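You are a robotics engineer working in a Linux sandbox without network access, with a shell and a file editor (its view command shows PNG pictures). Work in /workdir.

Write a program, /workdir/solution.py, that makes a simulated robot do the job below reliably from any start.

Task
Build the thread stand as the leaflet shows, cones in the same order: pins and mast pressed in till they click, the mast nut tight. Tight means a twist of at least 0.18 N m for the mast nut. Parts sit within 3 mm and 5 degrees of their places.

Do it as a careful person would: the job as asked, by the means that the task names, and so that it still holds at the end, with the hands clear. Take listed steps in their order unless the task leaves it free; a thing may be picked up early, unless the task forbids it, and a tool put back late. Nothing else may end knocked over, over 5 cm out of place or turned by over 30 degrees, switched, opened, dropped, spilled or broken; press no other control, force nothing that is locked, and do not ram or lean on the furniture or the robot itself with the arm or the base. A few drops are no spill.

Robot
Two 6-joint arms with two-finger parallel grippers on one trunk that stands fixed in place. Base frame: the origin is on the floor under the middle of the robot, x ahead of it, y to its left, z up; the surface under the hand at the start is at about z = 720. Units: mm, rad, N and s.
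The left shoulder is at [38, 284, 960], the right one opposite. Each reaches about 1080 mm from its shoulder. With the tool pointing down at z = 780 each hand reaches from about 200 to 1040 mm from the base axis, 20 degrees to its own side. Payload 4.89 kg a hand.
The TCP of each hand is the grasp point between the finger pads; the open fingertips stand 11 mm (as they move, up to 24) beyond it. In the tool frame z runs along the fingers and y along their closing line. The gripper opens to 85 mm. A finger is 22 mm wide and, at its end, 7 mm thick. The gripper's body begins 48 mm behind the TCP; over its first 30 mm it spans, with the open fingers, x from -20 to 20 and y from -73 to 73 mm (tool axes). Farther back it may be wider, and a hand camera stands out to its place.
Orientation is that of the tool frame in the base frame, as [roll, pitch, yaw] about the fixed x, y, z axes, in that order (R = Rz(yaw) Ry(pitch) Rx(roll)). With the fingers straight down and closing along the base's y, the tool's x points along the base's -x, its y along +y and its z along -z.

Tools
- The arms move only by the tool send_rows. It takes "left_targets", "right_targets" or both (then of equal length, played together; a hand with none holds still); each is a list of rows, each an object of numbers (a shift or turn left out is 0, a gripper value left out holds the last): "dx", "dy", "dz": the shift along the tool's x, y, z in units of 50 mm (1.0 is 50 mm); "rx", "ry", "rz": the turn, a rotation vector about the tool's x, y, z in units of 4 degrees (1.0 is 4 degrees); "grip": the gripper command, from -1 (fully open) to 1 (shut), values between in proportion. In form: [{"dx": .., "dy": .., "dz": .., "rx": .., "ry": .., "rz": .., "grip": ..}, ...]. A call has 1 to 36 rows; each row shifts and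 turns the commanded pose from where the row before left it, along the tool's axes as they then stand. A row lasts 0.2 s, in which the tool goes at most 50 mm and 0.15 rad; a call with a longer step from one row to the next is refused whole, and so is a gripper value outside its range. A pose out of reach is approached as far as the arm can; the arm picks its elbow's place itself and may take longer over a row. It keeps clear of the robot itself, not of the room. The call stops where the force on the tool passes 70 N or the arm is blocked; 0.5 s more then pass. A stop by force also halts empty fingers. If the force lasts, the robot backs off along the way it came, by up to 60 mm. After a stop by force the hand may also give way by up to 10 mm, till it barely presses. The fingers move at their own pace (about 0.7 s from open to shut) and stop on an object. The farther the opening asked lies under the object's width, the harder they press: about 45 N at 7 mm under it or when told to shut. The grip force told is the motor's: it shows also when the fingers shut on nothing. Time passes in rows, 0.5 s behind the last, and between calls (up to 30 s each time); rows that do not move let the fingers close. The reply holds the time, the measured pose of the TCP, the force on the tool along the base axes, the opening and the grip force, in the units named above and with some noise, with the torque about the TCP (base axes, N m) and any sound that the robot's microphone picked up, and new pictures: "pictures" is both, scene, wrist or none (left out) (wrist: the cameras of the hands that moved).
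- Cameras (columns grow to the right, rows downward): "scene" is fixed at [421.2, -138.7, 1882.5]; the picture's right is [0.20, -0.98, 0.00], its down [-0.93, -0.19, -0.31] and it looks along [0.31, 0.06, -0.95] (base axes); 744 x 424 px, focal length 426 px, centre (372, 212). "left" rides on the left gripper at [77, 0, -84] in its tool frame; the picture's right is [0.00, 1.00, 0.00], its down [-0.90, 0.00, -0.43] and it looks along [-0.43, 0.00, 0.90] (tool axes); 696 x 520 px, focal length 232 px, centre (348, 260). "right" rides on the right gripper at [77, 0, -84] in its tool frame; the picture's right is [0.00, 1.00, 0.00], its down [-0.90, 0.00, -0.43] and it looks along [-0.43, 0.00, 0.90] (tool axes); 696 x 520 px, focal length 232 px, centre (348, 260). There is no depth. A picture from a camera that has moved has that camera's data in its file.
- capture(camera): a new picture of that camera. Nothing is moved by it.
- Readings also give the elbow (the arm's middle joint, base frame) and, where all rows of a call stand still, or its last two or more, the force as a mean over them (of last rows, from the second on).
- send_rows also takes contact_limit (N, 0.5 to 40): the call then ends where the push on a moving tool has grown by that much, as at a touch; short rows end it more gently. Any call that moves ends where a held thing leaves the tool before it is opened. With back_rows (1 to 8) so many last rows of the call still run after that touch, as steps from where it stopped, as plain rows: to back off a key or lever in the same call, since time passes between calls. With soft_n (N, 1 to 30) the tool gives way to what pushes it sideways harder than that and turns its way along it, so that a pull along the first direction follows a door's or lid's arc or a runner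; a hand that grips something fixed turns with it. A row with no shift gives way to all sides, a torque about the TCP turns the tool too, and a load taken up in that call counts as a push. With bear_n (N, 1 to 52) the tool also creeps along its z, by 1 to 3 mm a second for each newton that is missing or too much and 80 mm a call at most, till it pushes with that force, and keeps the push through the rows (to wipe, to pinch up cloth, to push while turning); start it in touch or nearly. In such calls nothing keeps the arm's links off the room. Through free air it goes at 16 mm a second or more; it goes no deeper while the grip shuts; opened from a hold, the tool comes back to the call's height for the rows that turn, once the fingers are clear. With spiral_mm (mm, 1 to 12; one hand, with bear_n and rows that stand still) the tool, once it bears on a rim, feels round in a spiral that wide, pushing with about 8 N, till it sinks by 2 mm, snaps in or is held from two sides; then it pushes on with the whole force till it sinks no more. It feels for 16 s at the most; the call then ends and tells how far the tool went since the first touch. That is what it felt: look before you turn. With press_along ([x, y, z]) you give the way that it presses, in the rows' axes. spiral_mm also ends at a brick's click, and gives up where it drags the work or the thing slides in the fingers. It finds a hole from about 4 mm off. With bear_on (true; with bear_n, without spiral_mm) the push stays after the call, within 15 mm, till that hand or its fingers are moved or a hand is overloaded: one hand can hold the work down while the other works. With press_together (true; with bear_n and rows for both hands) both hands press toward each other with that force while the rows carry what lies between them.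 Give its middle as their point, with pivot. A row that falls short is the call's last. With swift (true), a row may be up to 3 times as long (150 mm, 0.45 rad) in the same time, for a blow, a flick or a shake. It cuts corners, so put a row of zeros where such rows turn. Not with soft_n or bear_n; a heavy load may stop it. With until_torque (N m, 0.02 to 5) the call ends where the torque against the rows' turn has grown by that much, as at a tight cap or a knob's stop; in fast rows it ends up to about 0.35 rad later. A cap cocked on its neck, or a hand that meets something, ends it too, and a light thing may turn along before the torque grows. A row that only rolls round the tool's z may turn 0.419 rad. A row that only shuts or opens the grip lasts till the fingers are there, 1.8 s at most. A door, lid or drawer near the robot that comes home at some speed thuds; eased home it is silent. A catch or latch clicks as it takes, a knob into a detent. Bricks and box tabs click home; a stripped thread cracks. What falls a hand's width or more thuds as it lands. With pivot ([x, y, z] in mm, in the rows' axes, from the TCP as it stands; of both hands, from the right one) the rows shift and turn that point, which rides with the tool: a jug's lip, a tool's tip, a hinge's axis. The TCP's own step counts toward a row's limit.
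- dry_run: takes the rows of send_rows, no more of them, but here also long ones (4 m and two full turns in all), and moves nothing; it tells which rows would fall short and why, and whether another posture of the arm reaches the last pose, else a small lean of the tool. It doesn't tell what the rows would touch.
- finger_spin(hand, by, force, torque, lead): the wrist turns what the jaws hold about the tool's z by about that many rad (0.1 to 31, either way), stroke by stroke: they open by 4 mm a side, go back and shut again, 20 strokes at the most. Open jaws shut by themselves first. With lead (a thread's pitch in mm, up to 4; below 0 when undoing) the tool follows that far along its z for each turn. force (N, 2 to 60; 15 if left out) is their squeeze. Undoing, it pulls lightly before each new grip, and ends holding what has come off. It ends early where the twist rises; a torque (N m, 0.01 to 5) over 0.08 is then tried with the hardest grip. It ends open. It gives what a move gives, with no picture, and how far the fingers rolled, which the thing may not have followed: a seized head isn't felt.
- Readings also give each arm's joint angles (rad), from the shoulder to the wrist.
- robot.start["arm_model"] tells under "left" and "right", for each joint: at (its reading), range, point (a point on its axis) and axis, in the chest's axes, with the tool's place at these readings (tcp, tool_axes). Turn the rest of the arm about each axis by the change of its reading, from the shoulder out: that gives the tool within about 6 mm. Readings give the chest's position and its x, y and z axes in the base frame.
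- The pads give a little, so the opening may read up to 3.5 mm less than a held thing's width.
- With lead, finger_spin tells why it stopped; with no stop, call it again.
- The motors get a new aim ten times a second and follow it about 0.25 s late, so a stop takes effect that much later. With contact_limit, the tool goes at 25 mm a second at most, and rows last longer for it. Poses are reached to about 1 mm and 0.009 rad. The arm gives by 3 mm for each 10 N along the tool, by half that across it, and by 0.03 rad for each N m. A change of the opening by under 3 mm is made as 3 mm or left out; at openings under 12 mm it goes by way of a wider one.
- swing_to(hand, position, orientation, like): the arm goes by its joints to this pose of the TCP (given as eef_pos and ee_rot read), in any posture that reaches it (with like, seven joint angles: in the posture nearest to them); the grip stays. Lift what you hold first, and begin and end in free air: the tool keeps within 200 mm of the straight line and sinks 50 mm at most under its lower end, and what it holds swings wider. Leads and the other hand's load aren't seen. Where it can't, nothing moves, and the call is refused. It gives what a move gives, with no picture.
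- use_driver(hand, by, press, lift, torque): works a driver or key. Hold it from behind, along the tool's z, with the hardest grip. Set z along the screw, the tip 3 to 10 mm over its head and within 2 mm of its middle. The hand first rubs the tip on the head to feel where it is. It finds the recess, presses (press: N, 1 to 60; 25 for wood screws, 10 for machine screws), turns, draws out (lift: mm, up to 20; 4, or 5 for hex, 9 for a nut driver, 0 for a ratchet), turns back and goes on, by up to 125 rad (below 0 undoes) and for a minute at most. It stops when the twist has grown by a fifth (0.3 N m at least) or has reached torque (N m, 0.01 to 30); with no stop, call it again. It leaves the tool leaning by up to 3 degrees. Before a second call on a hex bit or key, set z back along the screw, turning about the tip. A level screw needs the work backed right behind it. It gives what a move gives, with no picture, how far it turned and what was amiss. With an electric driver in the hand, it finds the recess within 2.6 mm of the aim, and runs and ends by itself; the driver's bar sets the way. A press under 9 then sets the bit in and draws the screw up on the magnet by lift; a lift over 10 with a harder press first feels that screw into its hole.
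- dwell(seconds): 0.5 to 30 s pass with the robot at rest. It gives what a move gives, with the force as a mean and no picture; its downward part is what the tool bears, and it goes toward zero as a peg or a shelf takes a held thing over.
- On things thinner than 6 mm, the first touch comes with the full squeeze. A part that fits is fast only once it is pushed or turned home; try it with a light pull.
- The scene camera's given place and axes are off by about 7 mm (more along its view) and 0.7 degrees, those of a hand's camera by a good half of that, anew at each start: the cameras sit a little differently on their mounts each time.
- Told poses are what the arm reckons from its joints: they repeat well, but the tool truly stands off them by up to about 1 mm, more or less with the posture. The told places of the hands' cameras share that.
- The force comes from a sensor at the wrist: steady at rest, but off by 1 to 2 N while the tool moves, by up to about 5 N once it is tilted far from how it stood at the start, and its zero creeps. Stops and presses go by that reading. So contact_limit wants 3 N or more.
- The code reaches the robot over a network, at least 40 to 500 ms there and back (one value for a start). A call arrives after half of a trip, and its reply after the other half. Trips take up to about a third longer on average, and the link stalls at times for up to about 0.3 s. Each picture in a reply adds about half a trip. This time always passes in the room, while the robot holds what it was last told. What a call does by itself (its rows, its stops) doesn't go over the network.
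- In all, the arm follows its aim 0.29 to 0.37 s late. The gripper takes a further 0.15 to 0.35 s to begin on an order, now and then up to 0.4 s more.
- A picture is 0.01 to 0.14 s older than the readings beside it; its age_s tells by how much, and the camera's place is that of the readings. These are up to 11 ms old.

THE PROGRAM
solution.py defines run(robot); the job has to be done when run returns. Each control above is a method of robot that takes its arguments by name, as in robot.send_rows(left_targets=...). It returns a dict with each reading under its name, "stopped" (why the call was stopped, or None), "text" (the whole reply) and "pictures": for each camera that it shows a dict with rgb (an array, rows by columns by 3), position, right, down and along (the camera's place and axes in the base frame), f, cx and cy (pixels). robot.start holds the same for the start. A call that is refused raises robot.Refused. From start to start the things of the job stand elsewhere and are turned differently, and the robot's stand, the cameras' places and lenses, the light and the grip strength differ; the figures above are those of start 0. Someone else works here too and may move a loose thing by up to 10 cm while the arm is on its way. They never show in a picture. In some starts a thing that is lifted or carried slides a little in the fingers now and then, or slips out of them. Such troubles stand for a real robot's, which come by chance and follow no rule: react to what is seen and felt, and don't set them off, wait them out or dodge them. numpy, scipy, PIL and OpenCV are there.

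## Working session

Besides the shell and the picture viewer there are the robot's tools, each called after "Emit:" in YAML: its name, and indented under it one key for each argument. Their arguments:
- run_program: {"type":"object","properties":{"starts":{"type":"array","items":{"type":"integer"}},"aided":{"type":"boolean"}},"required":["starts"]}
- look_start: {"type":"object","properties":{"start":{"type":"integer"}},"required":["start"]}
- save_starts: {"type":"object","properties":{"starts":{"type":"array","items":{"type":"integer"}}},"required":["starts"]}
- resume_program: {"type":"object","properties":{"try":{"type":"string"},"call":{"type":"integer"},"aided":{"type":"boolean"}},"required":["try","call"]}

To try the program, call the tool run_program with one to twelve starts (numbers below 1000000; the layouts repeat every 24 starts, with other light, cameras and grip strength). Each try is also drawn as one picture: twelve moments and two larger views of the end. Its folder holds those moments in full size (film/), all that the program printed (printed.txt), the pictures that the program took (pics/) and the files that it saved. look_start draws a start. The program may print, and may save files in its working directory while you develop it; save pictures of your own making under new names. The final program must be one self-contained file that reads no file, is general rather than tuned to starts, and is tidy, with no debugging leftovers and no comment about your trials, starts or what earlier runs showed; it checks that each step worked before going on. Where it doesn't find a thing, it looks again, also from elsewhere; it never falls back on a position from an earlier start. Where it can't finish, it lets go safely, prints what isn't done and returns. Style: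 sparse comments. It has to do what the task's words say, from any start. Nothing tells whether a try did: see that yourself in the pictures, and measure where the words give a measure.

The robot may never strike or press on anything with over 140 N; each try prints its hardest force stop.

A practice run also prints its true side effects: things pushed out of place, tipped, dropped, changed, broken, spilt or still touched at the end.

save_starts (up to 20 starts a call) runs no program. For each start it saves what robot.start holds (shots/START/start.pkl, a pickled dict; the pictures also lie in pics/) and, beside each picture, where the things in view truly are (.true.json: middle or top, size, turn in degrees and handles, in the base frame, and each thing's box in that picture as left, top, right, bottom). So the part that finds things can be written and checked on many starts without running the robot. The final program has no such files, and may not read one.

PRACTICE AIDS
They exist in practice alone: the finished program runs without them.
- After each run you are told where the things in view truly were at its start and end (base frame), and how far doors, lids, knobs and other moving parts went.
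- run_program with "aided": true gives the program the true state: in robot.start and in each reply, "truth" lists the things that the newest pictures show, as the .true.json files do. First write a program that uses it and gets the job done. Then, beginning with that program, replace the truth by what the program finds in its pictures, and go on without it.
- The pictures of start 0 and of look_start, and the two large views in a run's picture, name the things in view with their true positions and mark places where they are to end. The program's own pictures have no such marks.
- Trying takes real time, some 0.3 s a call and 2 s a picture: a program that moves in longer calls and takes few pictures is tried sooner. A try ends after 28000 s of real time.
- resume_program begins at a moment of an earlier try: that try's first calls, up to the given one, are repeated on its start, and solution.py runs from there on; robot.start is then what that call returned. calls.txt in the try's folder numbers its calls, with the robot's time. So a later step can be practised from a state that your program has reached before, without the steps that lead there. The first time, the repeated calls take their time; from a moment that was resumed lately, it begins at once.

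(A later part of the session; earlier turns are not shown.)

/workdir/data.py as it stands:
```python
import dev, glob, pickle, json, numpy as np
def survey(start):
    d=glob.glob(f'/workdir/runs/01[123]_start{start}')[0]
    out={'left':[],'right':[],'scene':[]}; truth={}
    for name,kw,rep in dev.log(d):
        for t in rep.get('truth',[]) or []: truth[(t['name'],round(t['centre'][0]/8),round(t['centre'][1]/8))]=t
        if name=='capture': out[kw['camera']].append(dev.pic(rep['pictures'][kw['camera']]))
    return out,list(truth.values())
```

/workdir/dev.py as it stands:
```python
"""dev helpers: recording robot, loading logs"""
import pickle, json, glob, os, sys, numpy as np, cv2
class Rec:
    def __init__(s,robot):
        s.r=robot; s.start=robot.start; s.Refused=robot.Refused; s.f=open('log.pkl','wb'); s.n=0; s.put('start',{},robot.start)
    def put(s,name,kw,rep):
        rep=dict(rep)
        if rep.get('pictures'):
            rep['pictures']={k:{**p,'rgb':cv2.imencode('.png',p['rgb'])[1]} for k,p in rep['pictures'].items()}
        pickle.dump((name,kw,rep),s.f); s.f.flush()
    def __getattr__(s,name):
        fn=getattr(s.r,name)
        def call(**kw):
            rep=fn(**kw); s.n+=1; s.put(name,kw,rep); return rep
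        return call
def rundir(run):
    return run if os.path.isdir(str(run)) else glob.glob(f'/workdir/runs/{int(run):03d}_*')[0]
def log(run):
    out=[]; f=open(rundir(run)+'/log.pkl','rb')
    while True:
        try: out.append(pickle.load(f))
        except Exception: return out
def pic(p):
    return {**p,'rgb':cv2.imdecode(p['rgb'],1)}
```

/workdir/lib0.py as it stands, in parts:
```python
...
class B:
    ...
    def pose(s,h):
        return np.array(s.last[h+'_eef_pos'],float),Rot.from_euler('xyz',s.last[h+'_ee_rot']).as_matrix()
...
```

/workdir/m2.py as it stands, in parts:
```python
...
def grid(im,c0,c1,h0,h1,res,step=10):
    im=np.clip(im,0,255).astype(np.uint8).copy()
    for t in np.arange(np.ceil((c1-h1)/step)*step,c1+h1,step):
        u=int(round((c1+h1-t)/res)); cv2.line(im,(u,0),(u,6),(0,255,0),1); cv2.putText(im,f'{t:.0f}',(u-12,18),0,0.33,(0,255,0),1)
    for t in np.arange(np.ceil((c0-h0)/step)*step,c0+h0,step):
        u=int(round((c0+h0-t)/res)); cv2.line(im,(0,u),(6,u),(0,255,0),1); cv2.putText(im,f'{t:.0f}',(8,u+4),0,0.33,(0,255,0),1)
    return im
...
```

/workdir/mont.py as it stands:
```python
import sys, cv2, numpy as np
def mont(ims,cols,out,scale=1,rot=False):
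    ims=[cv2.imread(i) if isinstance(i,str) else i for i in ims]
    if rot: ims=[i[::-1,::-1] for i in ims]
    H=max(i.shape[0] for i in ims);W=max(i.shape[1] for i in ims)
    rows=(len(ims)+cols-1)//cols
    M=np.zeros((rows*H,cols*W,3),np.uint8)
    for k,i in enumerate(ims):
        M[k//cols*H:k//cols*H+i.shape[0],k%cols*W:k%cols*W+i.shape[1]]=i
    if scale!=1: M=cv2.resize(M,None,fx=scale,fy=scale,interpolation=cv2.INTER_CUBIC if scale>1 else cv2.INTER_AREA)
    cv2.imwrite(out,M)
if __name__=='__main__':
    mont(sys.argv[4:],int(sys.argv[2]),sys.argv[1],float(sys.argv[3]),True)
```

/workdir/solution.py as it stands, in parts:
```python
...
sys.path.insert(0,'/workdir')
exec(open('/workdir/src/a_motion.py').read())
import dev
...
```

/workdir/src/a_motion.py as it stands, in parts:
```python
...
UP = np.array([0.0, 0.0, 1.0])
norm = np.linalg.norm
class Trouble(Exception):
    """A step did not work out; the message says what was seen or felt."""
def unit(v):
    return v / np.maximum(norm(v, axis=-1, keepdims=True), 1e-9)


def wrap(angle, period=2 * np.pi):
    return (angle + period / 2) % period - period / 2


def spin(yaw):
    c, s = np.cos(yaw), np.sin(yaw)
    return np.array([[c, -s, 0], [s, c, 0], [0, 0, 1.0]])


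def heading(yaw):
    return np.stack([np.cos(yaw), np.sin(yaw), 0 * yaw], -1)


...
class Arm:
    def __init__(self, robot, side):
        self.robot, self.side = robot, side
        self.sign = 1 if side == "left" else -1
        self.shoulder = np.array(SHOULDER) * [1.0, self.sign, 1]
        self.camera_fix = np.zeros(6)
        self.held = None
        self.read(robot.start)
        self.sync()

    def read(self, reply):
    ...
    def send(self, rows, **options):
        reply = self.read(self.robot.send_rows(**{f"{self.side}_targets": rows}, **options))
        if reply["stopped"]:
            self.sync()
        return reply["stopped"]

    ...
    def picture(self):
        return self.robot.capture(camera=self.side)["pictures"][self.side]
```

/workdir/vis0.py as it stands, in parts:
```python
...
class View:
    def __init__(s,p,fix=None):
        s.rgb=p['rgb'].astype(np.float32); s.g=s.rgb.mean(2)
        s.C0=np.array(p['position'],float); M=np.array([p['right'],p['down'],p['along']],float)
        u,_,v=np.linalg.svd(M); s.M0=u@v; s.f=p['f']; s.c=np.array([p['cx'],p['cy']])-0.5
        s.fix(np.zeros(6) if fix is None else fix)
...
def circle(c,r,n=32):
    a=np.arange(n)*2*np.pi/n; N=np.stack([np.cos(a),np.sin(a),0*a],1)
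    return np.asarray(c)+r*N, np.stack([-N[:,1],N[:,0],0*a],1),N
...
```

View /workdir/v/a.png

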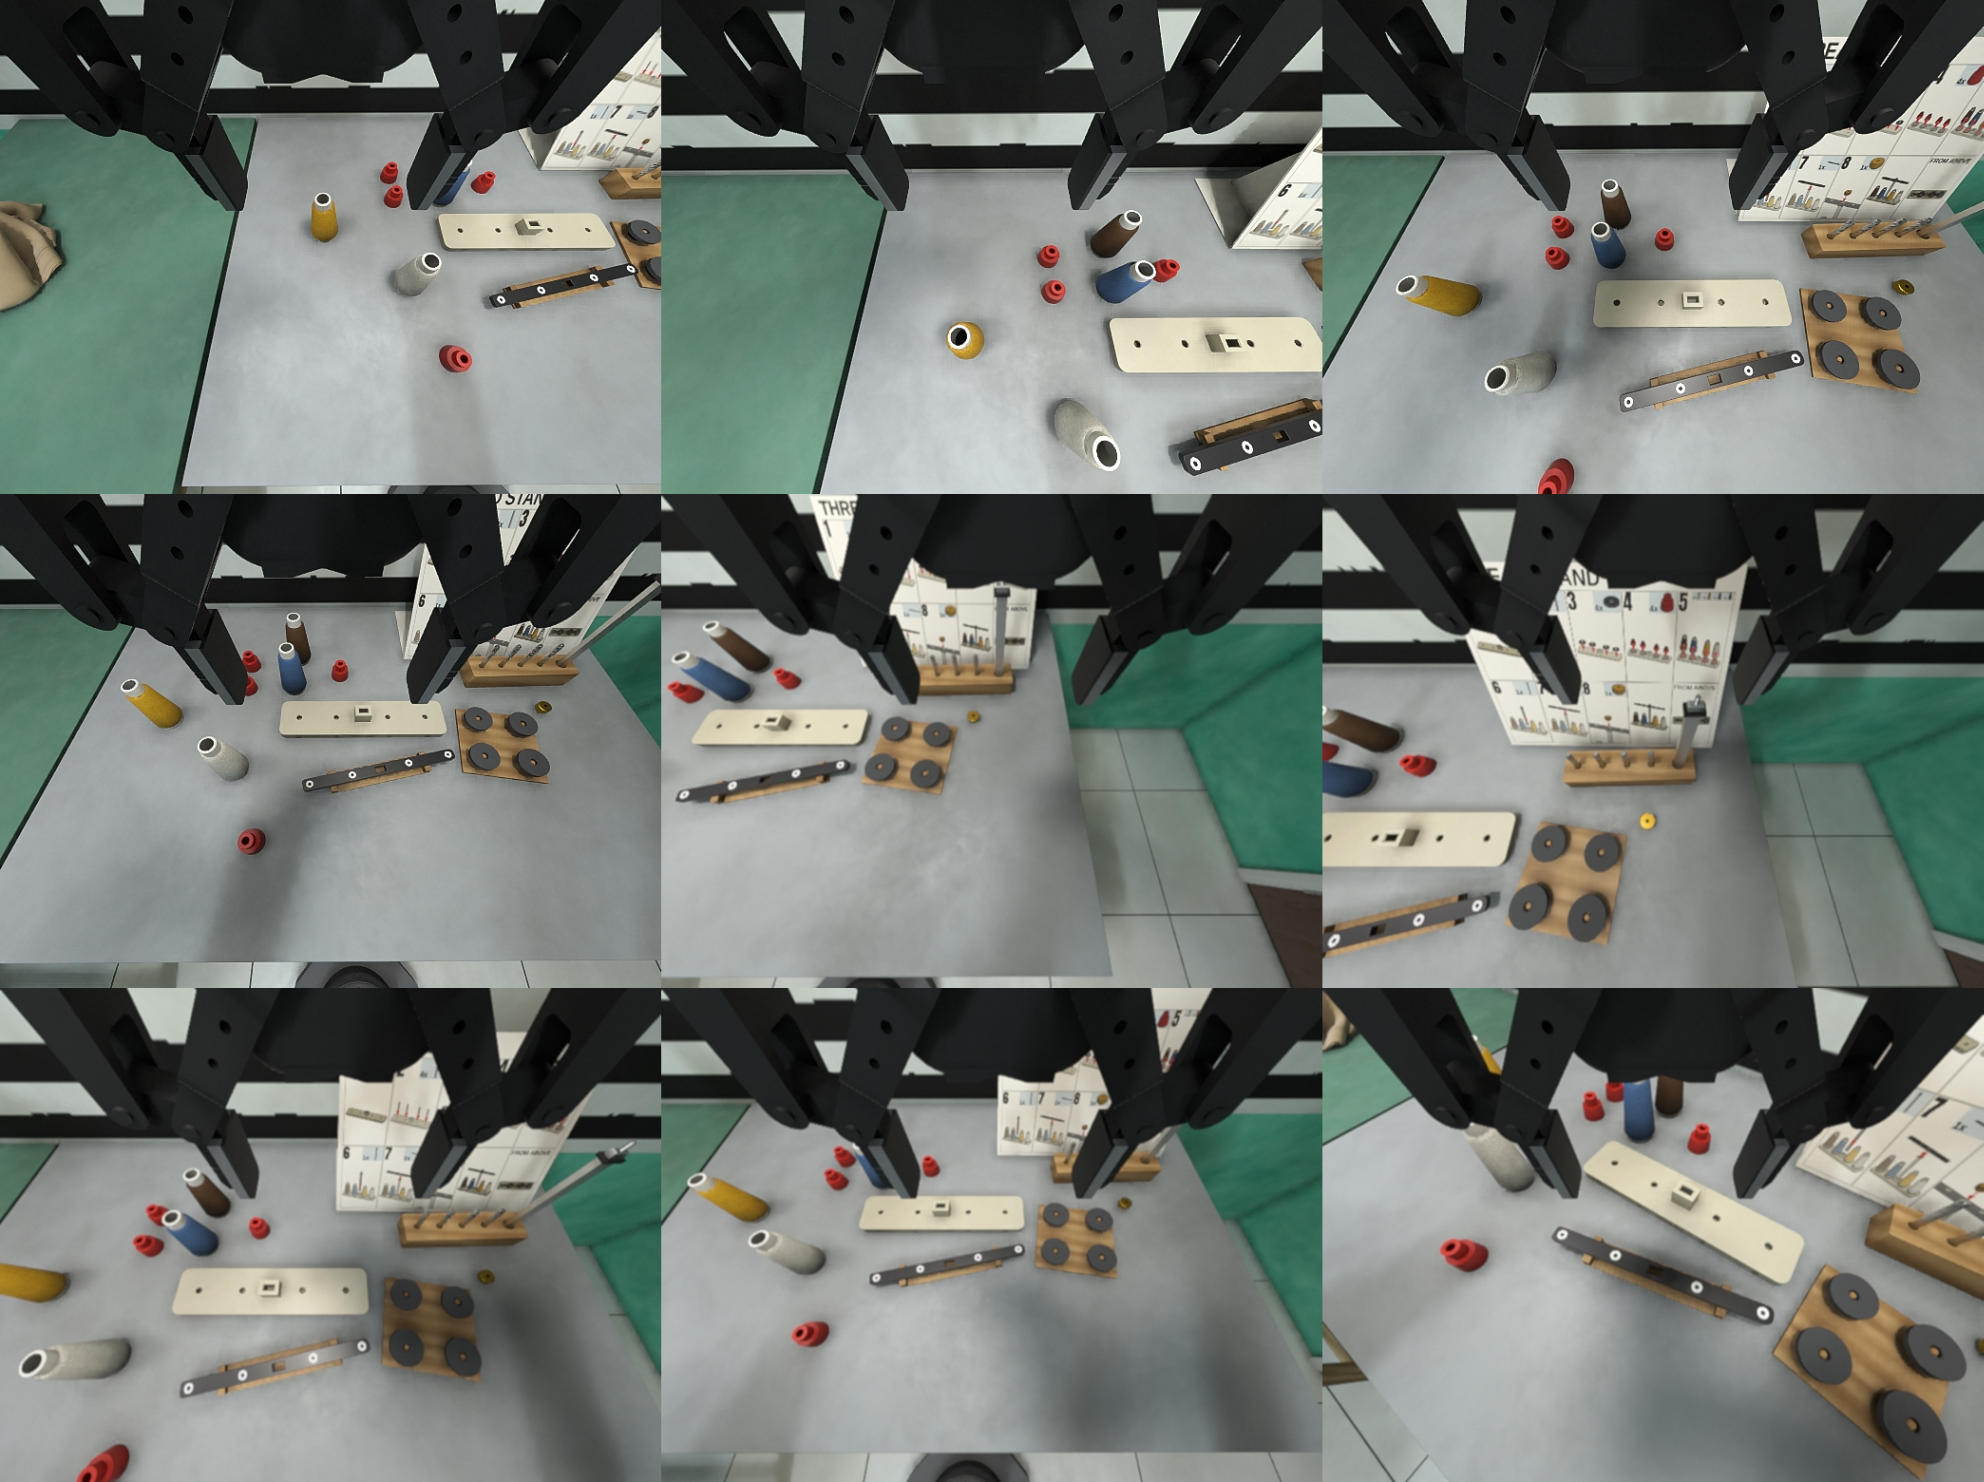

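```bash
cd /workdir
cat > src/b_shapes.py <<'E'


# ---------------------------------------------------------------- the kit
# Sizes in mm. A part's frame has its origin under its middle, z up, y along its length.

LIGHT, DARK = (0.3, 0.3, 0.3), (-0.3, -0.3, -0.3)
RED, WARM, COLD, ANY = (0.7, -0.7, 0), (0.7, 0, -0.7), (-0.7, 0, 0.7), (0, 0, 0)
CIRCLE = heading(np.arange(36) * np.pi / 18)
SQUARE = np.array([[1, -1, 0], [1, 1, 0], [-1, 1, 0], [-1, -1, 0.0]])


def disc(z, r, y=0):
    return CIRCLE * r + [0, y, z]


def oblong(z, half_x, half_y):
    return SQUARE * [half_x, half_y, 0] + [0, 0, z]


class Round:
    def __init__(self, z0, z1, r0, r1=None):
        self.z, self.r = (z0, z1), (r0, r1 or r0)
        self.low, self.high = disc(z0, self.r[0]), disc(z1, self.r[1])

    def distance(self, p):
        side = np.hypot(p[..., 0], p[..., 1]) - np.interp(p[..., 2], self.z, self.r)
        end = np.maximum(self.z[0] - p[..., 2], p[..., 2] - self.z[1])
        return np.hypot(np.maximum(side, 0), np.maximum(end, 0)) + np.minimum(np.maximum(side, end), 0)


class Block:
    def __init__(self, z0, z1, half_x, half_y):
        self.middle, self.half = UP * (z0 + z1) / 2, np.array([half_x, half_y, (z1 - z0) / 2])
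        self.low, self.high = oblong(z0, half_x, half_y), oblong(z1, half_x, half_y)

    def distance(self, p):
        d = abs(p - self.middle) - self.half
        return norm(np.maximum(d, 0), axis=-1) + np.minimum(d.max(-1), 0)


class Tent:
    """The leaflet with its prop; the printed face rises from the y axis."""

    def __init__(self, half_y, depth, height):
        self.half_y, self.depth, self.height = half_y, depth, height
        self.low = oblong(0, depth / 2, half_y) + [depth / 2, 0, 0]
        self.high = oblong(height, 1, half_y) + [depth, 0, 0]

    def distance(self, p):
        face = (p[..., 2] * self.depth - p[..., 0] * self.height) / np.hypot(self.depth, self.height)
        d = np.stack([face, abs(p[..., 1]) - self.half_y, p[..., 2] - self.height], -1)
        return norm(np.maximum(d, 0), axis=-1) + np.minimum(d.max(-1), 0)


@dataclass(eq=False)
class Kind:
    name: str
    pieces: list
    outline: tuple = None  # how the part's colour differs from what lies around it
    marks: list = field(default_factory=list)  # flat loops, with how inside differs from outside
    round: bool = True

    @property
    def height(self):
        return self.pieces[-1].high[0, 2]


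PLACES = (135, 55, -55, -135)
RACK_PINS, RACK_MAST, RACK_FLOOR = (95, 50, 5, -40), -90, 6
CONE_ORDER = ("brown", "blue", "yellow", "white")

BASE = Kind("base", [Block(0, 18, 42, 175), Block(18, 44, 13, 17)], round=False, marks=[
    (oblong(18, 42, 175), LIGHT), (oblong(44, 6.7, 10.7), DARK), *[(disc(18, 6, y), DARK) for y in PLACES]])
RACK = Kind("rack", [Block(0, 40, 30, 120)], WARM, round=False)
BOARD = Kind("pad board", [Block(0, 6, 75, 79)], WARM, round=False)
CRADLE = Kind("cradle", [Block(0, 18, 19, 88)], round=False)
LEAFLET = Kind("leaflet", [Tent(210, 152, 263)], round=False)
PIN = Kind("pin", [Round(0, 90, 5)], ANY)
PAD = Kind("pad", [Round(0, 7, 28)], DARK, [(disc(7, 7), ANY)])
HOLDER = Kind("holder", [Round(0, 24, 21, 18.5), Round(24, 40, 12)], RED, [(disc(40, 5.5), DARK)])
CONE = Kind("cone", [Round(0, 100, 30, 21), Round(100, 116, 15.5, 14.7)], ANY, [(disc(116, 10.8), DARK)])
MAST = Kind("mast", [Block(0, 210, 5, 9), Block(210, 215, 8.5, 12.5), Block(215, 224, 5, 9),
                     Round(224, 236, 3)], ANY, round=False)
GUIDE = Kind("guide", [Block(0, 10, 11, 148)], round=False, marks=[(disc(10, 7, y), LIGHT) for y in PLACES])
NUT = Kind("nut", [Round(0, 16, 14)], WARM, [(disc(16, 3.1), DARK)])


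@dataclass(eq=False)
class Thing:
    kind: Kind
    p: np.ndarray
    R: np.ndarray = field(default_factory=lambda: np.eye(3))
    colour: str = ""

    def __str__(self):
        return f"{self.colour} {self.kind.name}".strip()

    @property
    def yaw(self):
        return np.arctan2(-self.R[0, 1], self.R[1, 1])

    def at(self, *local):
        return self.p + self.R @ np.array(local, float)

    def to_world(self, points):
        return points @ self.R.T + self.p

    def distance(self, points):
        local = (points - self.p) @ self.R
        return np.min([piece.distance(local) for piece in self.kind.pieces], 0)


def fingertip(width):
    """How far the fingertips stand beyond the TCP."""
    return np.sqrt(57 ** 2 - (width / 2 - 6) ** 2) - 32.5


def hand_hulls(width):
    gap, tip = width / 2, fingertip(width)
    finger = list(itertools.product((-11.5, 11.5), (gap, gap + 13), (tip - 40, tip)))
    linkage = [(s * x, y, z) for s in (-1, 1) for x, y, z in (
        (15, gap, tip - 38), (15, gap + 33, tip - 42), (20, 73, -90), (20, 5, -76), (20, gap - 1, tip - 48))]
    palm = list(itertools.product((-20, 20), (-30, 30), (-90, -48)))
    return [np.array(palm)] + [np.array(h) * [1, s, 1] for h in (finger, linkage) for s in (-1, 1)]
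E
cat > src/c_vision.py <<'E'


# ---------------------------------------------------------------- seeing

class View:
    """A hand camera's picture, with the hand itself masked out."""

    def __init__(self, picture, arm):
        self.arm, self.tool, self.width = arm, (arm.p, arm.R), arm.width
        self.rgb = picture["rgb"].astype(np.float32)
        u, _, v = np.linalg.svd(np.array([picture[k] for k in ("right", "down", "along")], float))
        self.told = np.array(picture["position"], float), u @ v
        self.f, self.centre = picture["f"], np.array([picture["cx"], picture["cy"]]) - 0.5
        self.refresh()

    def correct(self, fix):
        eye, axes = self.told
        self.eye, self.axes = eye + fix[:3] @ axes, Rotation.from_rotvec(fix[3:] / 100).as_matrix() @ axes

    def refresh(self):
        self.correct(self.arm.camera_fix)
        p, R = self.tool
        self.hand = self.cover([h @ R.T + p for h in hand_hulls(self.width)], 3 if self.arm.calibrated else 20)

    def project(self, points):
        d = (points - self.eye) @ self.axes.T
        return self.centre + self.f * d[..., :2] / np.maximum(d[..., 2:], 1.0)

    def rays(self, pixels):
        xy = (pixels - self.centre) / self.f
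        return unit(np.concatenate([xy, np.ones_like(xy[..., :1])], -1) @ self.axes)

    def cover(self, hulls, grow=0):
        mask = np.zeros(self.rgb.shape[:2], np.uint8)
        for points in hulls:
            if ((points - self.eye) @ self.axes[2]).min() > 5:
                cv2.fillConvexPoly(mask, cv2.convexHull(self.project(points).round().astype(np.int32)), 1)
        if grow:
            mask = cv2.dilate(mask, np.ones((2 * abs(grow) + 1,) * 2, np.uint8))
        return mask > 0

    def shows(self, points, hidden=None):
        hidden = self.hand if hidden is None else hidden
        u, v = np.moveaxis(self.project(points).round().astype(int), -1, 0)
        height, width = hidden.shape
        inside = (u > 3) & (u < width - 4) & (v > 3) & (v < height - 4) & ((points - self.eye) @ self.axes[2] > 20)
        return inside & ~hidden[v.clip(0, height - 1), u.clip(0, width - 1)]

    def sample(self, image, points):
        pixels = self.project(points).astype(np.float32)
        return cv2.remap(image, pixels[..., 0], pixels[..., 1], cv2.INTER_LINEAR)

    def tones(self):
        """Lightness, redness and yellowness, as log ratios to the table top."""
        r, g, b = np.moveaxis(np.log((self.rgb + 6) / (self.arm.table_colour + 6)), -1, 0).astype(np.float32)
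        return g, r - g, g - b


def hulls_of(thing):
    return [thing.to_world(np.r_[piece.low, piece.high]) for piece in thing.kind.pieces]


def outline_edges(piece, eye):
    low, high = piece.low, piece.high
    next_low, next_high = np.roll(low, -1, 0), np.roll(high, -1, 0)
    facing = (np.cross(next_low - low, high - low) * (eye - low)).sum(1) > 0
    top, bottom, sides = facing != (eye[2] > high[0, 2]), facing != (eye[2] < low[0, 2]), facing != np.roll(facing, 1)
    return np.r_[high[top], low[bottom], low[sides]], np.r_[next_high[top], next_low[bottom], high[sides]]


def edge_points(view, thing, hidden):
    """Points on the edges that the view should show: place, direction, inner side and contrast."""
    kind, eye = thing.kind, (view.eye - thing.p) @ thing.R
    loops = [(loop, np.roll(loop, -1, 0), loop.mean(0), contrast, hidden)
             for loop, contrast in kind.marks if eye[2] > loop[0, 2] + 0.25 * norm(eye - loop[0])]
    if kind.outline is not None:
        hulls = hulls_of(thing)
        for i, piece in enumerate(kind.pieces):
            behind = hidden | view.cover(hulls[:i] + hulls[i + 1:], 1)
            loops.append((*outline_edges(piece, eye), np.r_[piece.low, piece.high].mean(0), kind.outline, behind))
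    found = [np.zeros((0, 4, 3))]
    for starts, ends, middle, contrast, mask in loops:
        for a, b in zip(starts, ends):
            length = norm(b - a)
            n = int(np.clip(length / 3, 1, 24))
            rim = 0.1 if length > 50 else 0.15
            points = a + (b - a) * (rim + (1 - 2 * rim) * (np.arange(n)[:, None] + 0.5) / n)
            points = points[view.shows(thing.to_world(points), mask)]
            found.append(np.stack(np.broadcast_arrays(points, (b - a) / length, middle, contrast), 1))
    return np.concatenate(found)


def find_edges(view, thing, edges, reach):
    """Where the picture has these edges, within reach pixels of the thing's present pose."""
    points, along, middles, contrast = np.moveaxis(edges, 1, 0)
    pixels = view.project(thing.to_world(points))
    across = unit(view.project(thing.to_world(points + 0.1 * along)) - pixels)[:, ::-1] * [1, -1]
    across *= np.sign((across * (pixels - view.project(thing.to_world(middles)))).sum(1))[:, None]
    steps = np.arange(-reach - 2, reach + 2.01, 0.25)
    line = (pixels[:, None] + across[:, None] * steps[:, None]).astype(np.float32)
    colours = cv2.remap(view.rgb, line[..., 0], line[..., 1], cv2.INTER_CUBIC, borderMode=cv2.BORDER_REPLICATE)
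    fall = -4 * gaussian_filter1d(colours * (140 / view.arm.table_colour), 2.5, axis=1, order=1)[:, 7:-7]
    strength = np.where(contrast.any(1)[:, None], (fall * contrast[:, None]).sum(2), norm(fall, axis=2) / 1.7)
    steps, inner = steps[8:-8], strength[:, 1:-1]
    peaks = (inner >= strength[:, :-2]) & (inner > strength[:, 2:]) & (inner > 2.0)
    merit = np.where(peaks, inner * (1 - 0.5 * (steps / reach) ** 2), 0)
    i, k = np.arange(len(edges)), merit.argmax(1)
    a, b, c = strength[i, k], strength[i, k + 1], strength[i, k + 2]
    offset = steps[k] + 0.125 * (a - c) / np.minimum(a - 2 * b + c, -1e-6)
    ok = peaks.any(1)
    return points[ok], (pixels + across * offset[:, None])[ok], across[ok], np.sqrt(np.minimum(b[ok] / 10, 1))


def on_table(thing, x):
    """Free to slide and, unless it is round, to turn."""
    return Thing(thing.kind, thing.p + [x[0], x[1], 0], spin(x[2] / 100 * (not thing.kind.round)) @ thing.R,
                 thing.colour)


def fit(views, thing, reaches=(6, 4, 2.5, 1.5), free=on_table, leeway=(20, 20, 20), blockers=()):
    """Fits the thing's edges to the views; returns it with the share of its edges that match."""
    x, leeway = np.zeros(len(leeway)), np.array(leeway, float)
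    hidden = [v.hand | v.cover([h for b in blockers for h in hulls_of(b)], 2) for v in views]
    for reach in reaches:
        now = free(thing, x)
        sought = [(v, edge_points(v, now, h)) for v, h in zip(views, hidden)]
        found = [(v, *find_edges(v, now, e, reach)) for v, e in sought if len(e)]
        total = sum(len(e) for _, e in sought)
        if sum(len(f[1]) for f in found) < 8:
            return thing, 0.0

        def misses(y):
            trial = free(thing, y)
            return np.concatenate([((v.project(trial.to_world(p)) - q) * n).sum(1) for v, p, q, n, _ in found])

        weights = np.concatenate([f[4] for f in found])
        x = least_squares(lambda y: np.r_[misses(y) * weights, 0.3 * y / leeway], x,
                          loss="cauchy", f_scale=0.3 * reach, max_nfev=25).x
    return free(thing, x), float((abs(misses(x)) < 0.9).sum() / max(total, 16))


class Plan:
    """The table from above, on a grid."""

    def __init__(self, middle=(760, 0), half=(440, 780), cell=2.0):
        self.cell = cell
        x, y = (np.arange(m - h, m + h, cell) for m, h in zip(middle, half))
        self.xy = np.stack(np.meshgrid(x, y, indexing="ij"), -1)

    def level(self, z):
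        return np.dstack([self.xy, np.full(self.xy.shape[:2], z)])

    def blend(self, views, feature, z, match=None):
        """A feature of the pictures laid on the level z and averaged; steep, near views count most."""
        points, total, weights = self.level(z), 0, 1e-9
        for view in views:
            image = view.sample(feature(*view.tones()).astype(np.float32), points)
            weight = view.shows(points).astype(np.float32)
            if match is not None:
                margin = np.ones(match.shape, np.uint8)
                image = cv2.matchTemplate(np.pad(image, len(match) // 2), match, cv2.TM_CCOEFF_NORMED)
                weight = cv2.erode(weight, margin, borderValue=0)
            weight *= ((view.eye[2] - z) / norm(points - view.eye, axis=-1)) ** 3
            total, weights = total + image * weight, weights + weight
        return (total / weights).astype(np.float32)

    def stencil(self, reach, pattern, yaw=0.0):
        steps = np.arange(-(reach // self.cell), reach // self.cell + 1) * self.cell
        x, y = np.meshgrid(steps, steps, indexing="ij")
        c, s = np.cos(yaw), np.sin(yaw)
        return cv2.GaussianBlur(pattern(c * x + s * y, c * y - s * x).astype(np.float32), (3, 3), 0.6)

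    def contrast(self, image, reach, inside, around, yaw=0.0):
        a, b = self.stencil(reach, inside, yaw), self.stencil(reach, around, yaw)
        return cv2.filter2D(image, -1, a / a.sum() - b / b.sum(), borderType=cv2.BORDER_CONSTANT)

    def peaks(self, score, least, apart, most=8):
        score = score.copy()
        for _ in range(most):
            cell = np.unravel_index(score.argmax(), score.shape)
            if score[cell] < least:
                return
            yield self.xy[cell], cell
            score[norm(self.xy - self.xy[cell], axis=-1) < apart] = -1


def step_up(value, low, high):
    return np.clip((value - low) / (high - low), 0, 1)


def lightness(light, red, yellow):
    return np.exp(light)


def find_guide(views, plan, z):
    """The guide, by the row of its four eyelets; z is the level of its underside."""
    ring = plan.stencil(10, lambda x, y: (np.hypot(x, y) > 3) & (np.hypot(x, y) < 7.3))
    score = plan.blend(views, lightness, z + 10, ring)
    spots = [xy for xy, _ in plan.peaks(score, 0.3, 30, 14)]
    best, guide = 0.35, None
    for a, b in itertools.combinations(spots, 2):
        if min(abs(norm(a - b) - 270), abs(norm(a - b) - 110)) < 10:
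            row = (a + b) / 2 + np.array(PLACES)[:, None] * unit(a - b)
            merit = np.mean([score[norm(plan.xy - p, axis=-1) < 6].max(initial=0) for p in row])
            if merit > best:
                yaw = wrap(np.arctan2(*(a - b)[::-1]) - np.pi / 2, np.pi)
                best, guide = merit, Thing(GUIDE, np.r_[(a + b) / 2, z], spin(yaw))
    return guide


def eyelet(view, guess):
    """The pixel of the eyelet that lies near the guess, or None."""
    plan = Plan(guess[:2], (34, 34), 1.0)
    ring = plan.stencil(10, lambda x, y: (np.hypot(x, y) > 3) & (np.hypot(x, y) < 7.3))
    for xy, _ in plan.peaks(plan.blend([view], lightness, guess[2], ring), 0.6, 30, 1):
        ring, match = fit([view], Thing(EYELET, np.r_[xy, guess[2]]), (2.5, 1.5, 1.5))
        if match > 0.8:
            return view.project(ring.p)


def calibrate(views, guide):
    """Finds how the camera truly sits on the hand, and the level of the guide's eyelets."""
    marks = np.array([guide.at(0, y, 10) for y in PLACES])
    seen = [(view, k, eyelet(view, marks[k])) for view in views for k in range(4)]
    seen = [s for s in seen if s[2] is not None]
    if len(seen) < 10:
        raise Trouble("too few of the guide's eyelets were seen to check a hand camera")

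    def misses(x):
        for view in views:
            view.correct(x[:6])
        points = marks + np.c_[x[6:14].reshape(4, 2), np.full(4, x[14])]
        return np.concatenate([view.project(points[k]) - pixel for view, k, pixel in seen] + [0.01 * x])

    result = least_squares(misses, np.zeros(15), loss="soft_l1", f_scale=0.3)
    if np.median(abs(result.fun)) > 0.5:
        raise Trouble("the views of the guide do not agree")
    return result.x[:6], marks[0, 2] + result.x[14]
E
python - <<'E'
s=open('/workdir/src/b_shapes.py').read()
s=s.replace('NUT = Kind(','EYELET = Kind("eyelet", [], marks=[(disc(0, 7), LIGHT)])\nNUT = Kind(')
open('/workdir/src/b_shapes.py','w').write(s)
s=open('/workdir/src/a_motion.py').read()
s=s.replace('        self.camera_fix = np.zeros(6)\n','        self.camera_fix, self.calibrated = np.zeros(6), False\n        self.table_colour = np.full(3, 140.0)\n')
open('/workdir/src/a_motion.py','w').write(s)
E
cat > core.py <<'E'
import glob as _g
for _f in sorted(_g.glob('/workdir/src/[a-y]_*.py')): exec(compile(open(_f).read(),_f,'exec'))
np.set_printoptions(suppress=True,precision=2,linewidth=170)
import dev, data, glob, pickle, time
from mont import mont
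class FakeRobot:
    def __init__(s,start): s.start=start
def load_survey(start):
    L=dev.log(glob.glob(f'/workdir/runs/01[123]_start{start}')[0])
    arms={s:Arm(FakeRobot(L[0][2]),s) for s in ('left','right')}; V={'left':[],'right':[]}
    for name,kw,rep in L[1:]:
        if name=='send_rows':
            for s in arms:
                if s+'_targets' in kw: arms[s].read(rep)
        elif kw['camera'] in arms: V[kw['camera']].append(View(dev.pic(rep['pictures'][kw['camera']]),arms[kw['camera']]))
    return arms,V,L[0][2]['truth']+[t for _,_,r in L[1:] for t in r.get('truth',[])]
def save(ims,cols,scale=1,name='a'):
    mont([np.ascontiguousarray(np.clip(i if i.ndim==3 else np.dstack([i]*3),0,255).astype(np.uint8)[...,::-1]) for i in ims],cols,f'/workdir/v/{name}.png',scale)
def overlay(view,things,zoom=3,pad=25,box=None,text=''):
    pts=[]
    for t in things:
        e=edge_points(view,t,view.hand); pts.append(view.project(t.to_world(e[:,0])))
    pts=np.concatenate(pts) if pts else np.zeros((0,2))
    if box is None:
        c=(pts.min(0)+pts.max(0))/2 if len(pts) else view.project(things[0].p); h=(np.ptp(pts,axis=0).max()/2+pad) if len(pts) else 60
    else: c,h=np.array(box[:2]),box[2]
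    S=zoom if zoom>20 else int(2*h*zoom); k=S/(2*h)
    M=np.array([[-k,0,S/2+k*c[0]],[0,-k,S/2+k*c[1]]])
    im=cv2.warpAffine(np.clip(view.rgb,0,255).astype(np.uint8),M,(S,S),flags=cv2.INTER_CUBIC)
    for p in pts@M[:,:2].T+M[:,2]: cv2.circle(im,(int(p[0]*8),int(p[1]*8)),8,(0,255,0),-1,cv2.LINE_AA,3)
    cv2.putText(im,text,(2,12),0,0.42,(255,0,255),1)
    return im
E
cat > t1.py <<'E'
from core import *
out={}
for s in range(24,48):
    arms,V,T=load_survey(s); t0=time.time()
    g=[t for t in T if t['name']=='thread guide'][0]
    for side,a in arms.items():
        P=Plan((700,0),(250,400),10).level(720)
        cols=[np.median(v.sample(v.rgb,P)[v.shows(P)],0) for v in V[side][:4]]
        a.table_colour=np.median(cols,0)
        G=find_guide(V[side][:4],Plan(),738)
        if G is None: print(s,side,'no guide'); continue
        try: fix,z=calibrate(V[side][4:],G)
        except Trouble as e: print(s,side,e); continue
        a.camera_fix=fix;a.calibrated=True
        for v in V[side]: v.refresh()
        G.p[2]=z-10
        G=find_guide(V[side][:4],Plan(),z-10)
        G1,m1=fit(V[side][:4],G,(3,2,1.5)); G2,m2=fit(V[side][4:],G1,(3,2,1.5))
        out[s,side]=(fix,z-28,a.table_colour)
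        print(s,side[0],np.array(cols)[:,1].round(),fix,round(z,1),(G1.p-g['centre'])[:2],(G2.p-g['centre'])[:2],round(m1,2),round(m2,2))
pickle.dump(out,open('cal.pkl','wb')); print(time.time()-t0)
E
python t1.py
```

```text
24 l [158. 168. 146. 153.] [-4.25  1.18  3.11  0.57  0.02  0.28] 747.9 [ 1.55 -2.14] [ 1.03 -1.24] 0.98 0.99
24 r [167. 170. 158. 175.] [-5.35 -0.38  2.22  0.01  0.62 -0.15] 747.6 [-0.51  0.79] [-0.03 -0.16] 0.96 0.99
25 l [171. 138. 142. 153.] [ 1.78  1.66 -4.28  0.59  0.78  0.36] 747.0 [-1.64 -0.81] [-0.55  1.28] 0.78 0.82
25 r [144. 153. 130. 148.] [-0.57  3.21  0.95  0.07  0.6   0.56] 748.2 [-0.66  0.22] [0.27 0.22] 0.99 0.97
26 left too few of the guide's eyelets were seen to check a hand camera
26 r [165. 159. 143. 142.] [-2.37 -0.74  8.85  0.31 -0.36  0.44] 747.3 [-0.42 -0.93] [ 0.7  -0.07] 0.99 0.98
27 l [173. 170. 179. 176.] [-4.67 -1.79  3.57 -0.23  0.37  0.51] 748.2 [0.07 0.43] [ 1.18 -0.16] 1.0 0.95
27 right too few of the guide's eyelets were seen to check a hand camera
28 l [181. 178. 178. 179.] [ 1.54 -0.92  3.33  0.08 -0.63 -0.38] 748.2 [0.11 0.08] [-0.4   0.59] 0.97 0.98
28 r [182. 180. 166. 180.] [ 3.07  2.05  1.95 -0.08  0.12  0.76] 746.3 [-0.71  0.63] [ 0.41 -0.01] 0.87 0.74
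29 l [170. 180. 149. 143.] [-1.67  1.86  3.06  0.15  0.02 -0.4 ] 748.0 [-0.21 -0.52] [-0.22  0.53] 0.94 0.92
29 r [168. 154. 154. 161.] [ 2.46  0.36 -2.1   0.7   0.08  0.  ] 747.6 [-0.66 -0.66] [ 0.02 -0.41] 0.99 1.0
30 l [152. 145. 142. 136.] [ 1.51  1.7  -0.24  0.64 -0.32  0.02] 748.3 [-1.34 -0.04] [-0.72  0.77] 0.95 0.96
30 r [167. 138. 141. 140.] [ 7.4   0.1   2.4  -0.44  0.49 -0.79] 745.4 [-1.05  1.08] [-0.46 -0.06] 0.85 0.84
31 l [143. 152. 128. 142.] [ 2.44 -1.46 -5.46  0.27  0.4  -0.16] 748.0 [-2.32 -0.17] [-1.73  0.98] 0.91 0.92
31 r [152. 141. 148. 151.] [ 0.75  1.52  4.95  0.22  0.01 -0.81] 745.8 [-1.79 -0.85] [-0.23 -1.29] 0.94 0.85
32 l [207. 184. 188. 174.] [-0.24  1.66  1.04  0.43  0.04 -0.49] 749.2 [ 0.74 -0.92] [ 0.44 -1.03] 1.0 0.98
32 right too few of the guide's eyelets were seen to check a hand camera
33 l [144. 141. 133. 145.] [-1.55 -5.76  6.88  0.11 -0.42  0.27] 748.3 [0.46 0.41] [-0.49  0.88] 0.84 0.97
33 r [144. 147. 141. 143.] [ 1.89  4.3   3.88 -0.49  0.24  0.15] 746.2 [-1.18  0.84] [-0.37  0.05] 0.96 0.89
34 l [211. 213. 203. 220.] [-1.23 -0.77 -1.6   0.21  0.43  0.49] 745.8 [-1.72 -2.43] [-1.77 -0.48] 0.74 0.81
34 r [179. 152. 157. 161.] [ 0.67 -1.77  1.78 -0.01  0.78 -0.24] 748.0 [ 0.71 -1.39] [ 0.3  -0.47] 0.97 0.97
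35 l [169. 174. 142. 150.] [ 0.73 -3.01  2.75 -0.24  0.53  0.49] 746.3 [-1.96 -0.22] [-1.05 -0.02] 0.93 0.97
35 r [156. 157. 169. 160.] [-0.62  0.13  0.83  0.91 -0.62  0.44] 747.2 [-0.94  0.57] [-0.26  0.37] 0.98 1.0
36 l [197. 172. 173. 186.] [ 4.1  -1.86 -4.59  0.86 -0.38  0.35] 745.6 [-1.34 -2.27] [-0.44 -1.02] 0.7 0.52
36 right too few of the guide's eyelets were seen to check a hand camera
37 l [124. 118. 121. 119.] [-3.47 -0.58 -4.12  0.74 -0.65 -0.  ] 747.3 [-1.64 -1.67] [-1.09  0.03] 0.9 0.85
37 r [200. 186. 182. 193.] [ 1.99  3.49 -3.48 -0.21 -0.72  0.17] 745.9 [-2.01  0.87] [-0.7 -0.1] 0.82 0.82
38 l [190. 174. 161. 162.] [-5.49 -0.59 -1.2   0.66 -0.02  0.44] 749.3 [-0.18 -0.37] [-0.68 -0.36] 1.0 1.0
38 right too few of the guide's eyelets were seen to check a hand camera
39 l [152. 150. 137. 148.] [ 0.95 -1.88  1.59 -0.6  -0.64  0.08] 748.8 [-0.75  0.01] [-1.45 -0.1 ] 1.0 0.96
39 r [155. 148. 131. 149.] [ 0.82 -3.75  2.57  0.05  0.36  0.1 ] 747.3 [-0.84  0.08] [-0.46 -0.1 ] 1.0 0.98
40 l [145. 150. 134. 138.] [ 2.86  1.24 -3.11  0.35  0.68  0.58] 747.7 [-1.12 -0.1 ] [-0.71  0.64] 0.94 1.0
40 r [161. 153. 164. 150.] [-5.09 -2.78  3.5   0.11 -0.69 -0.34] 746.6 [ 0.62 -0.68] [ 0.34 -1.2 ] 1.0 0.94
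41 l [154. 156. 133. 136.] [-1.94 -5.38 -1.88 -0.09  0.55  0.19] 746.8 [-1.22 -0.9 ] [-0.52 -0.76] 1.0 0.93
41 r [166. 161. 148. 166.] [-1.5   0.45  3.07 -0.38 -0.26 -0.37] 747.3 [-0.75  1.05] [-0.34  0.22] 0.95 0.96
42 l [188. 192. 175. 191.] [-0.22 -0.41 -4.67  0.31 -0.34 -0.45] 746.4 [-0.55  1.34] [-0.13  1.74] 0.91 0.96
42 r [199. 189. 178. 177.] [ 1.99  0.83 -1.87 -0.16 -0.51  0.8 ] 747.7 [-1.64  0.97] [-0.95  0.28] 1.0 0.99
43 l [152. 149. 153. 153.] [-0.32  1.71  6.11 -0.4  -0.43  0.77] 748.5 [-0.22 -0.08] [-0.1  -0.69] 0.98 0.93
43 r [151. 142. 138. 137.] [ 2.44 -2.47  8.81  0.36  0.54 -0.03] 747.4 [1.69 0.4 ] [0.78 0.01] 0.99 0.99
44 l [201. 173. 169. 176.] [-1.04  1.47 -7.54  0.23 -0.68 -0.46] 749.2 [-0.8  -1.12] [-0.55  0.09] 0.89 0.99
44 r [196. 189. 190. 172.] [-1.38 -5.    2.12  0.07  0.79  0.34] 746.7 [-0.96 -0.03] [-0.6   0.44] 1.0 0.99
45 left too few of the guide's eyelets were seen to check a hand camera
45 r [191. 167. 157. 169.] [-1.75 -2.62  3.58  0.54  0.67  0.09] 747.6 [-0.12  1.35] [-0.48  0.82] 1.0 0.97
46 l [189. 174. 154. 171.] [-1.4  -0.97  2.12 -0.63 -0.38  0.07] 748.2 [-0.84 -2.9 ] [-0.84 -1.76] 0.97 0.94
46 r [224. 201. 196. 198.] [ 1.76 -1.83 -0.77  0.11 -0.92  0.07] 746.9 [-0.47 -0.72] [-0.3  -0.76] 1.0 1.0
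47 l [186. 161. 166. 172.] [-3.14 -0.42  5.19  0.35  0.62  0.81] 746.6 [-1.39 -2.65] [-0.24 -0.43] 0.69 0.62
47 r [174. 178. 162. 184.] [-1.69  0.26  0.36  0.33  0.46  0.45] 747.5 [ 0.15 -0.5 ] [ 0.11 -0.34] 1.0 0.99
5.279589891433716
```

```bash
cd /workdir && cat > t2.py <<'E'
from core import *
ims=[]
for s,side in ((36,'left'),(47,'left'),(34,'left'),(28,'right'),(30,'right'),(25,'left'),(24,'right'),(26,'left'),(27,'right'),(45,'left')):
    arms,V,T=load_survey(s); a=arms[side]; views=V[side][4:]
    g=[t for t in T if t['name']=='thread guide'][0]
    G=find_guide(V[side][:4],Plan(),738)
    marks=np.array([G.at(0,y,10) for y in PLACES])
    seen=[(v,k,eyelet(v,marks[k])) for v in views for k in range(4)]; print(s,side,(G.p-g['centre'])[:2],''.join('.x'[q[2] is not None]+' '*(q[1]==3) for q in seen))
    if s in (26,27,45): ims+=[overlay(v,[G],330) for v in views]
    seen=[q for q in seen if q[2] is not None]
    if len(seen)<10: continue
    for use in ([],[0],[1],[0,1],[0,1,2,3]):
        def misses(x):
            for v in views: v.correct(x[:6])
            e=np.zeros(4); e[use]=x[15:]
            P=marks+np.c_[x[6:14].reshape(4,2),np.full(4,x[14])]; r=[]
            for v,k,px in seen:
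                d=(v.project(P[k])-v.centre)/v.f
                r.append(v.centre+e[2:]+v.f*d*(1+e[1]/100)*(1+e[0]/100*(d@d))-px)
            return np.r_[np.concatenate(r),0.01*x]
        r=least_squares(misses,np.zeros(15+len(use)),loss='soft_l1',f_scale=0.3)
        P=marks+np.c_[r.x[6:14].reshape(4,2),np.full(4,r.x[14])]
        print('   ',use,r.x[:6],r.x[15:],P[0,2].round(1),norm(P[0]-P[3]).round(2),np.std(r.fun[:2*len(seen)]).round(3))
save(ims,6)
E
python t2.py
```

```text
36 left [-1. -4.] xxx. xxxx .xxx xxxx xxxx xxx. 
    [] [ 4.1  -1.86 -4.59  0.86 -0.38  0.35] [] 745.6 275.04 0.084
    [0] [ 4.11 -1.91 -4.07  0.88 -0.38  0.4 ] [-0.2] 745.8 274.61 0.079
    [1] [ 4.08 -1.84 -4.62  0.86 -0.38  0.38] [0.21] 746.0 274.32 0.081
    [0, 1] [ 4.12 -1.93 -3.84  0.88 -0.37  0.4 ] [-0.28 -0.12] 745.7 274.85 0.079
    [0, 1, 2, 3] [ 4.23 -1.79 -4.41  1.1  -0.48  0.48] [-0.18  0.21  0.36  0.62] 746.1 273.88 0.067
47 left [-5.  4.] xxx. xxxx xxxx xxx. xxx. x.x. 
    [] [-3.14 -0.42  5.19  0.35  0.62  0.81] [] 746.6 274.39 0.1
    [0] [-3.14 -0.5   5.28  0.38  0.62  0.84] [-0.16] 746.6 274.67 0.098
    [1] [-3.15 -0.42  4.87  0.36  0.61  0.83] [0.18] 746.7 274.25 0.098
    [0, 1] [-3.15 -0.48  5.17  0.38  0.62  0.84] [-0.12  0.05] 746.6 274.56 0.098
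    [0, 1, 2, 3] [-3.12 -0.97  6.45 -0.02  0.57  0.8 ] [-0.23 -0.71  0.2  -1.24] 745.6 276.52 0.088
34 left [-1.  3.] xxxx .xxx .xxx xxxx xxx. xxxx 
    [] [-1.23 -0.77 -1.6   0.21  0.43  0.49] [] 745.8 272.12 0.106
    [0] [-1.18 -1.19 -1.18  0.33  0.44  0.54] [-0.54] 745.5 272.56 0.098
    [1] [-1.24 -0.93 -2.08  0.25  0.42  0.5 ] [0.28] 745.8 272.01 0.103
    [0, 1] [-1.16 -1.21 -0.7   0.33  0.45  0.55] [-0.7  -0.21] 745.5 272.81 0.097
    [0, 1, 2, 3] [-1.07 -1.6  -0.86  0.18  0.41  0.55] [-0.62 -0.39  0.19 -0.59] 744.6 274.31 0.095
28 right [-2. -1.] xxxx xxx. xxxx xxxx xxx. .xxx 
    [] [ 3.07  2.05  1.95 -0.08  0.12  0.76] [] 746.3 272.68 0.073
    [0] [ 3.1   1.97  2.22 -0.04  0.14  0.74] [-0.15] 746.5 272.4 0.071
    [1] [ 3.1   2.04  1.87 -0.07  0.14  0.75] [0.16] 746.6 272.17 0.07
    [0, 1] [ 3.1   2.06  1.78 -0.07  0.14  0.75] [0.04 0.19] 746.6 272.14 0.07
    [0, 1, 2, 3] [ 3.1   1.83  2.41 -0.54  0.12  0.75] [ 0.33 -0.16  0.05 -1.2 ] 746.1 272.93 0.067
30 right [-1. -6.] .xxx xxx. .xxx xxxx xxx. .xxx 
    [] [ 7.4   0.1   2.4  -0.44  0.49 -0.79] [] 745.4 272.59 0.114
    [0] [ 7.4   0.09  2.25 -0.44  0.49 -0.77] [0.1] 745.3 272.69 0.114
    [1] [ 7.41 -0.05  2.51 -0.41  0.48 -0.75] [-0.24] 745.0 273.34 0.112
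    [0, 1] [ 7.4  -0.17  3.2  -0.36  0.48 -0.77] [-0.35 -0.51] 744.9 273.79 0.111
    [0, 1, 2, 3] [ 7.4  -0.55  3.94 -1.25  0.37 -0.72] [ 0.36 -0.98  0.2  -2.28] 744.2 274.93 0.104
25 left [-4.  4.] xxx. .xxx .xxx xxxx xxx. xxxx 
    [] [ 1.78  1.66 -4.28  0.59  0.78  0.36] [] 747.0 272.48 0.092
    [0] [ 1.69  1.3  -4.06  0.7   0.73  0.41] [-0.5] 746.7 273.1 0.082
    [1] [ 1.64  1.36 -5.71  0.69  0.71  0.39] [0.77] 747.1 272.03 0.064
    [0, 1] [ 1.64  1.48 -6.25  0.66  0.72  0.37] [0.3 1. ] 747.3 271.51 0.062
    [0, 1, 2, 3] [ 1.59  1.85 -6.24  0.84  0.71  0.39] [ 0.2   1.23 -0.06  0.66] 748.0 270.1 0.059
24 right [-1.  9.] .xxx xxx. xxxx xxxx xxx. .xxx 
    [] [-5.35 -0.38  2.22  0.01  0.62 -0.15] [] 747.6 269.81 0.121
    [0] [-5.28 -0.47  2.46  0.06  0.65 -0.17] [-0.15] 747.8 269.61 0.12
    [1] [-5.35 -0.38  2.21  0.01  0.62 -0.15] [0.01] 747.6 269.79 0.121
    [0, 1] [-5.17 -0.81  4.44  0.19  0.7  -0.17] [-0.94 -0.86] 747.5 270.64 0.112
    [0, 1, 2, 3] [-5.37 -1.39  5.74 -1.04  0.62 -0.17] [-0.16 -1.61  0.04 -3.14] 746.3 272.52 0.097
26 left [391. 431.] .... .... .... .... .... .... 
27 right [-145.  266.] .... .... .... .... .... .... 
45 left [-144.   52.] .... .... .... .... .... .... 
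```

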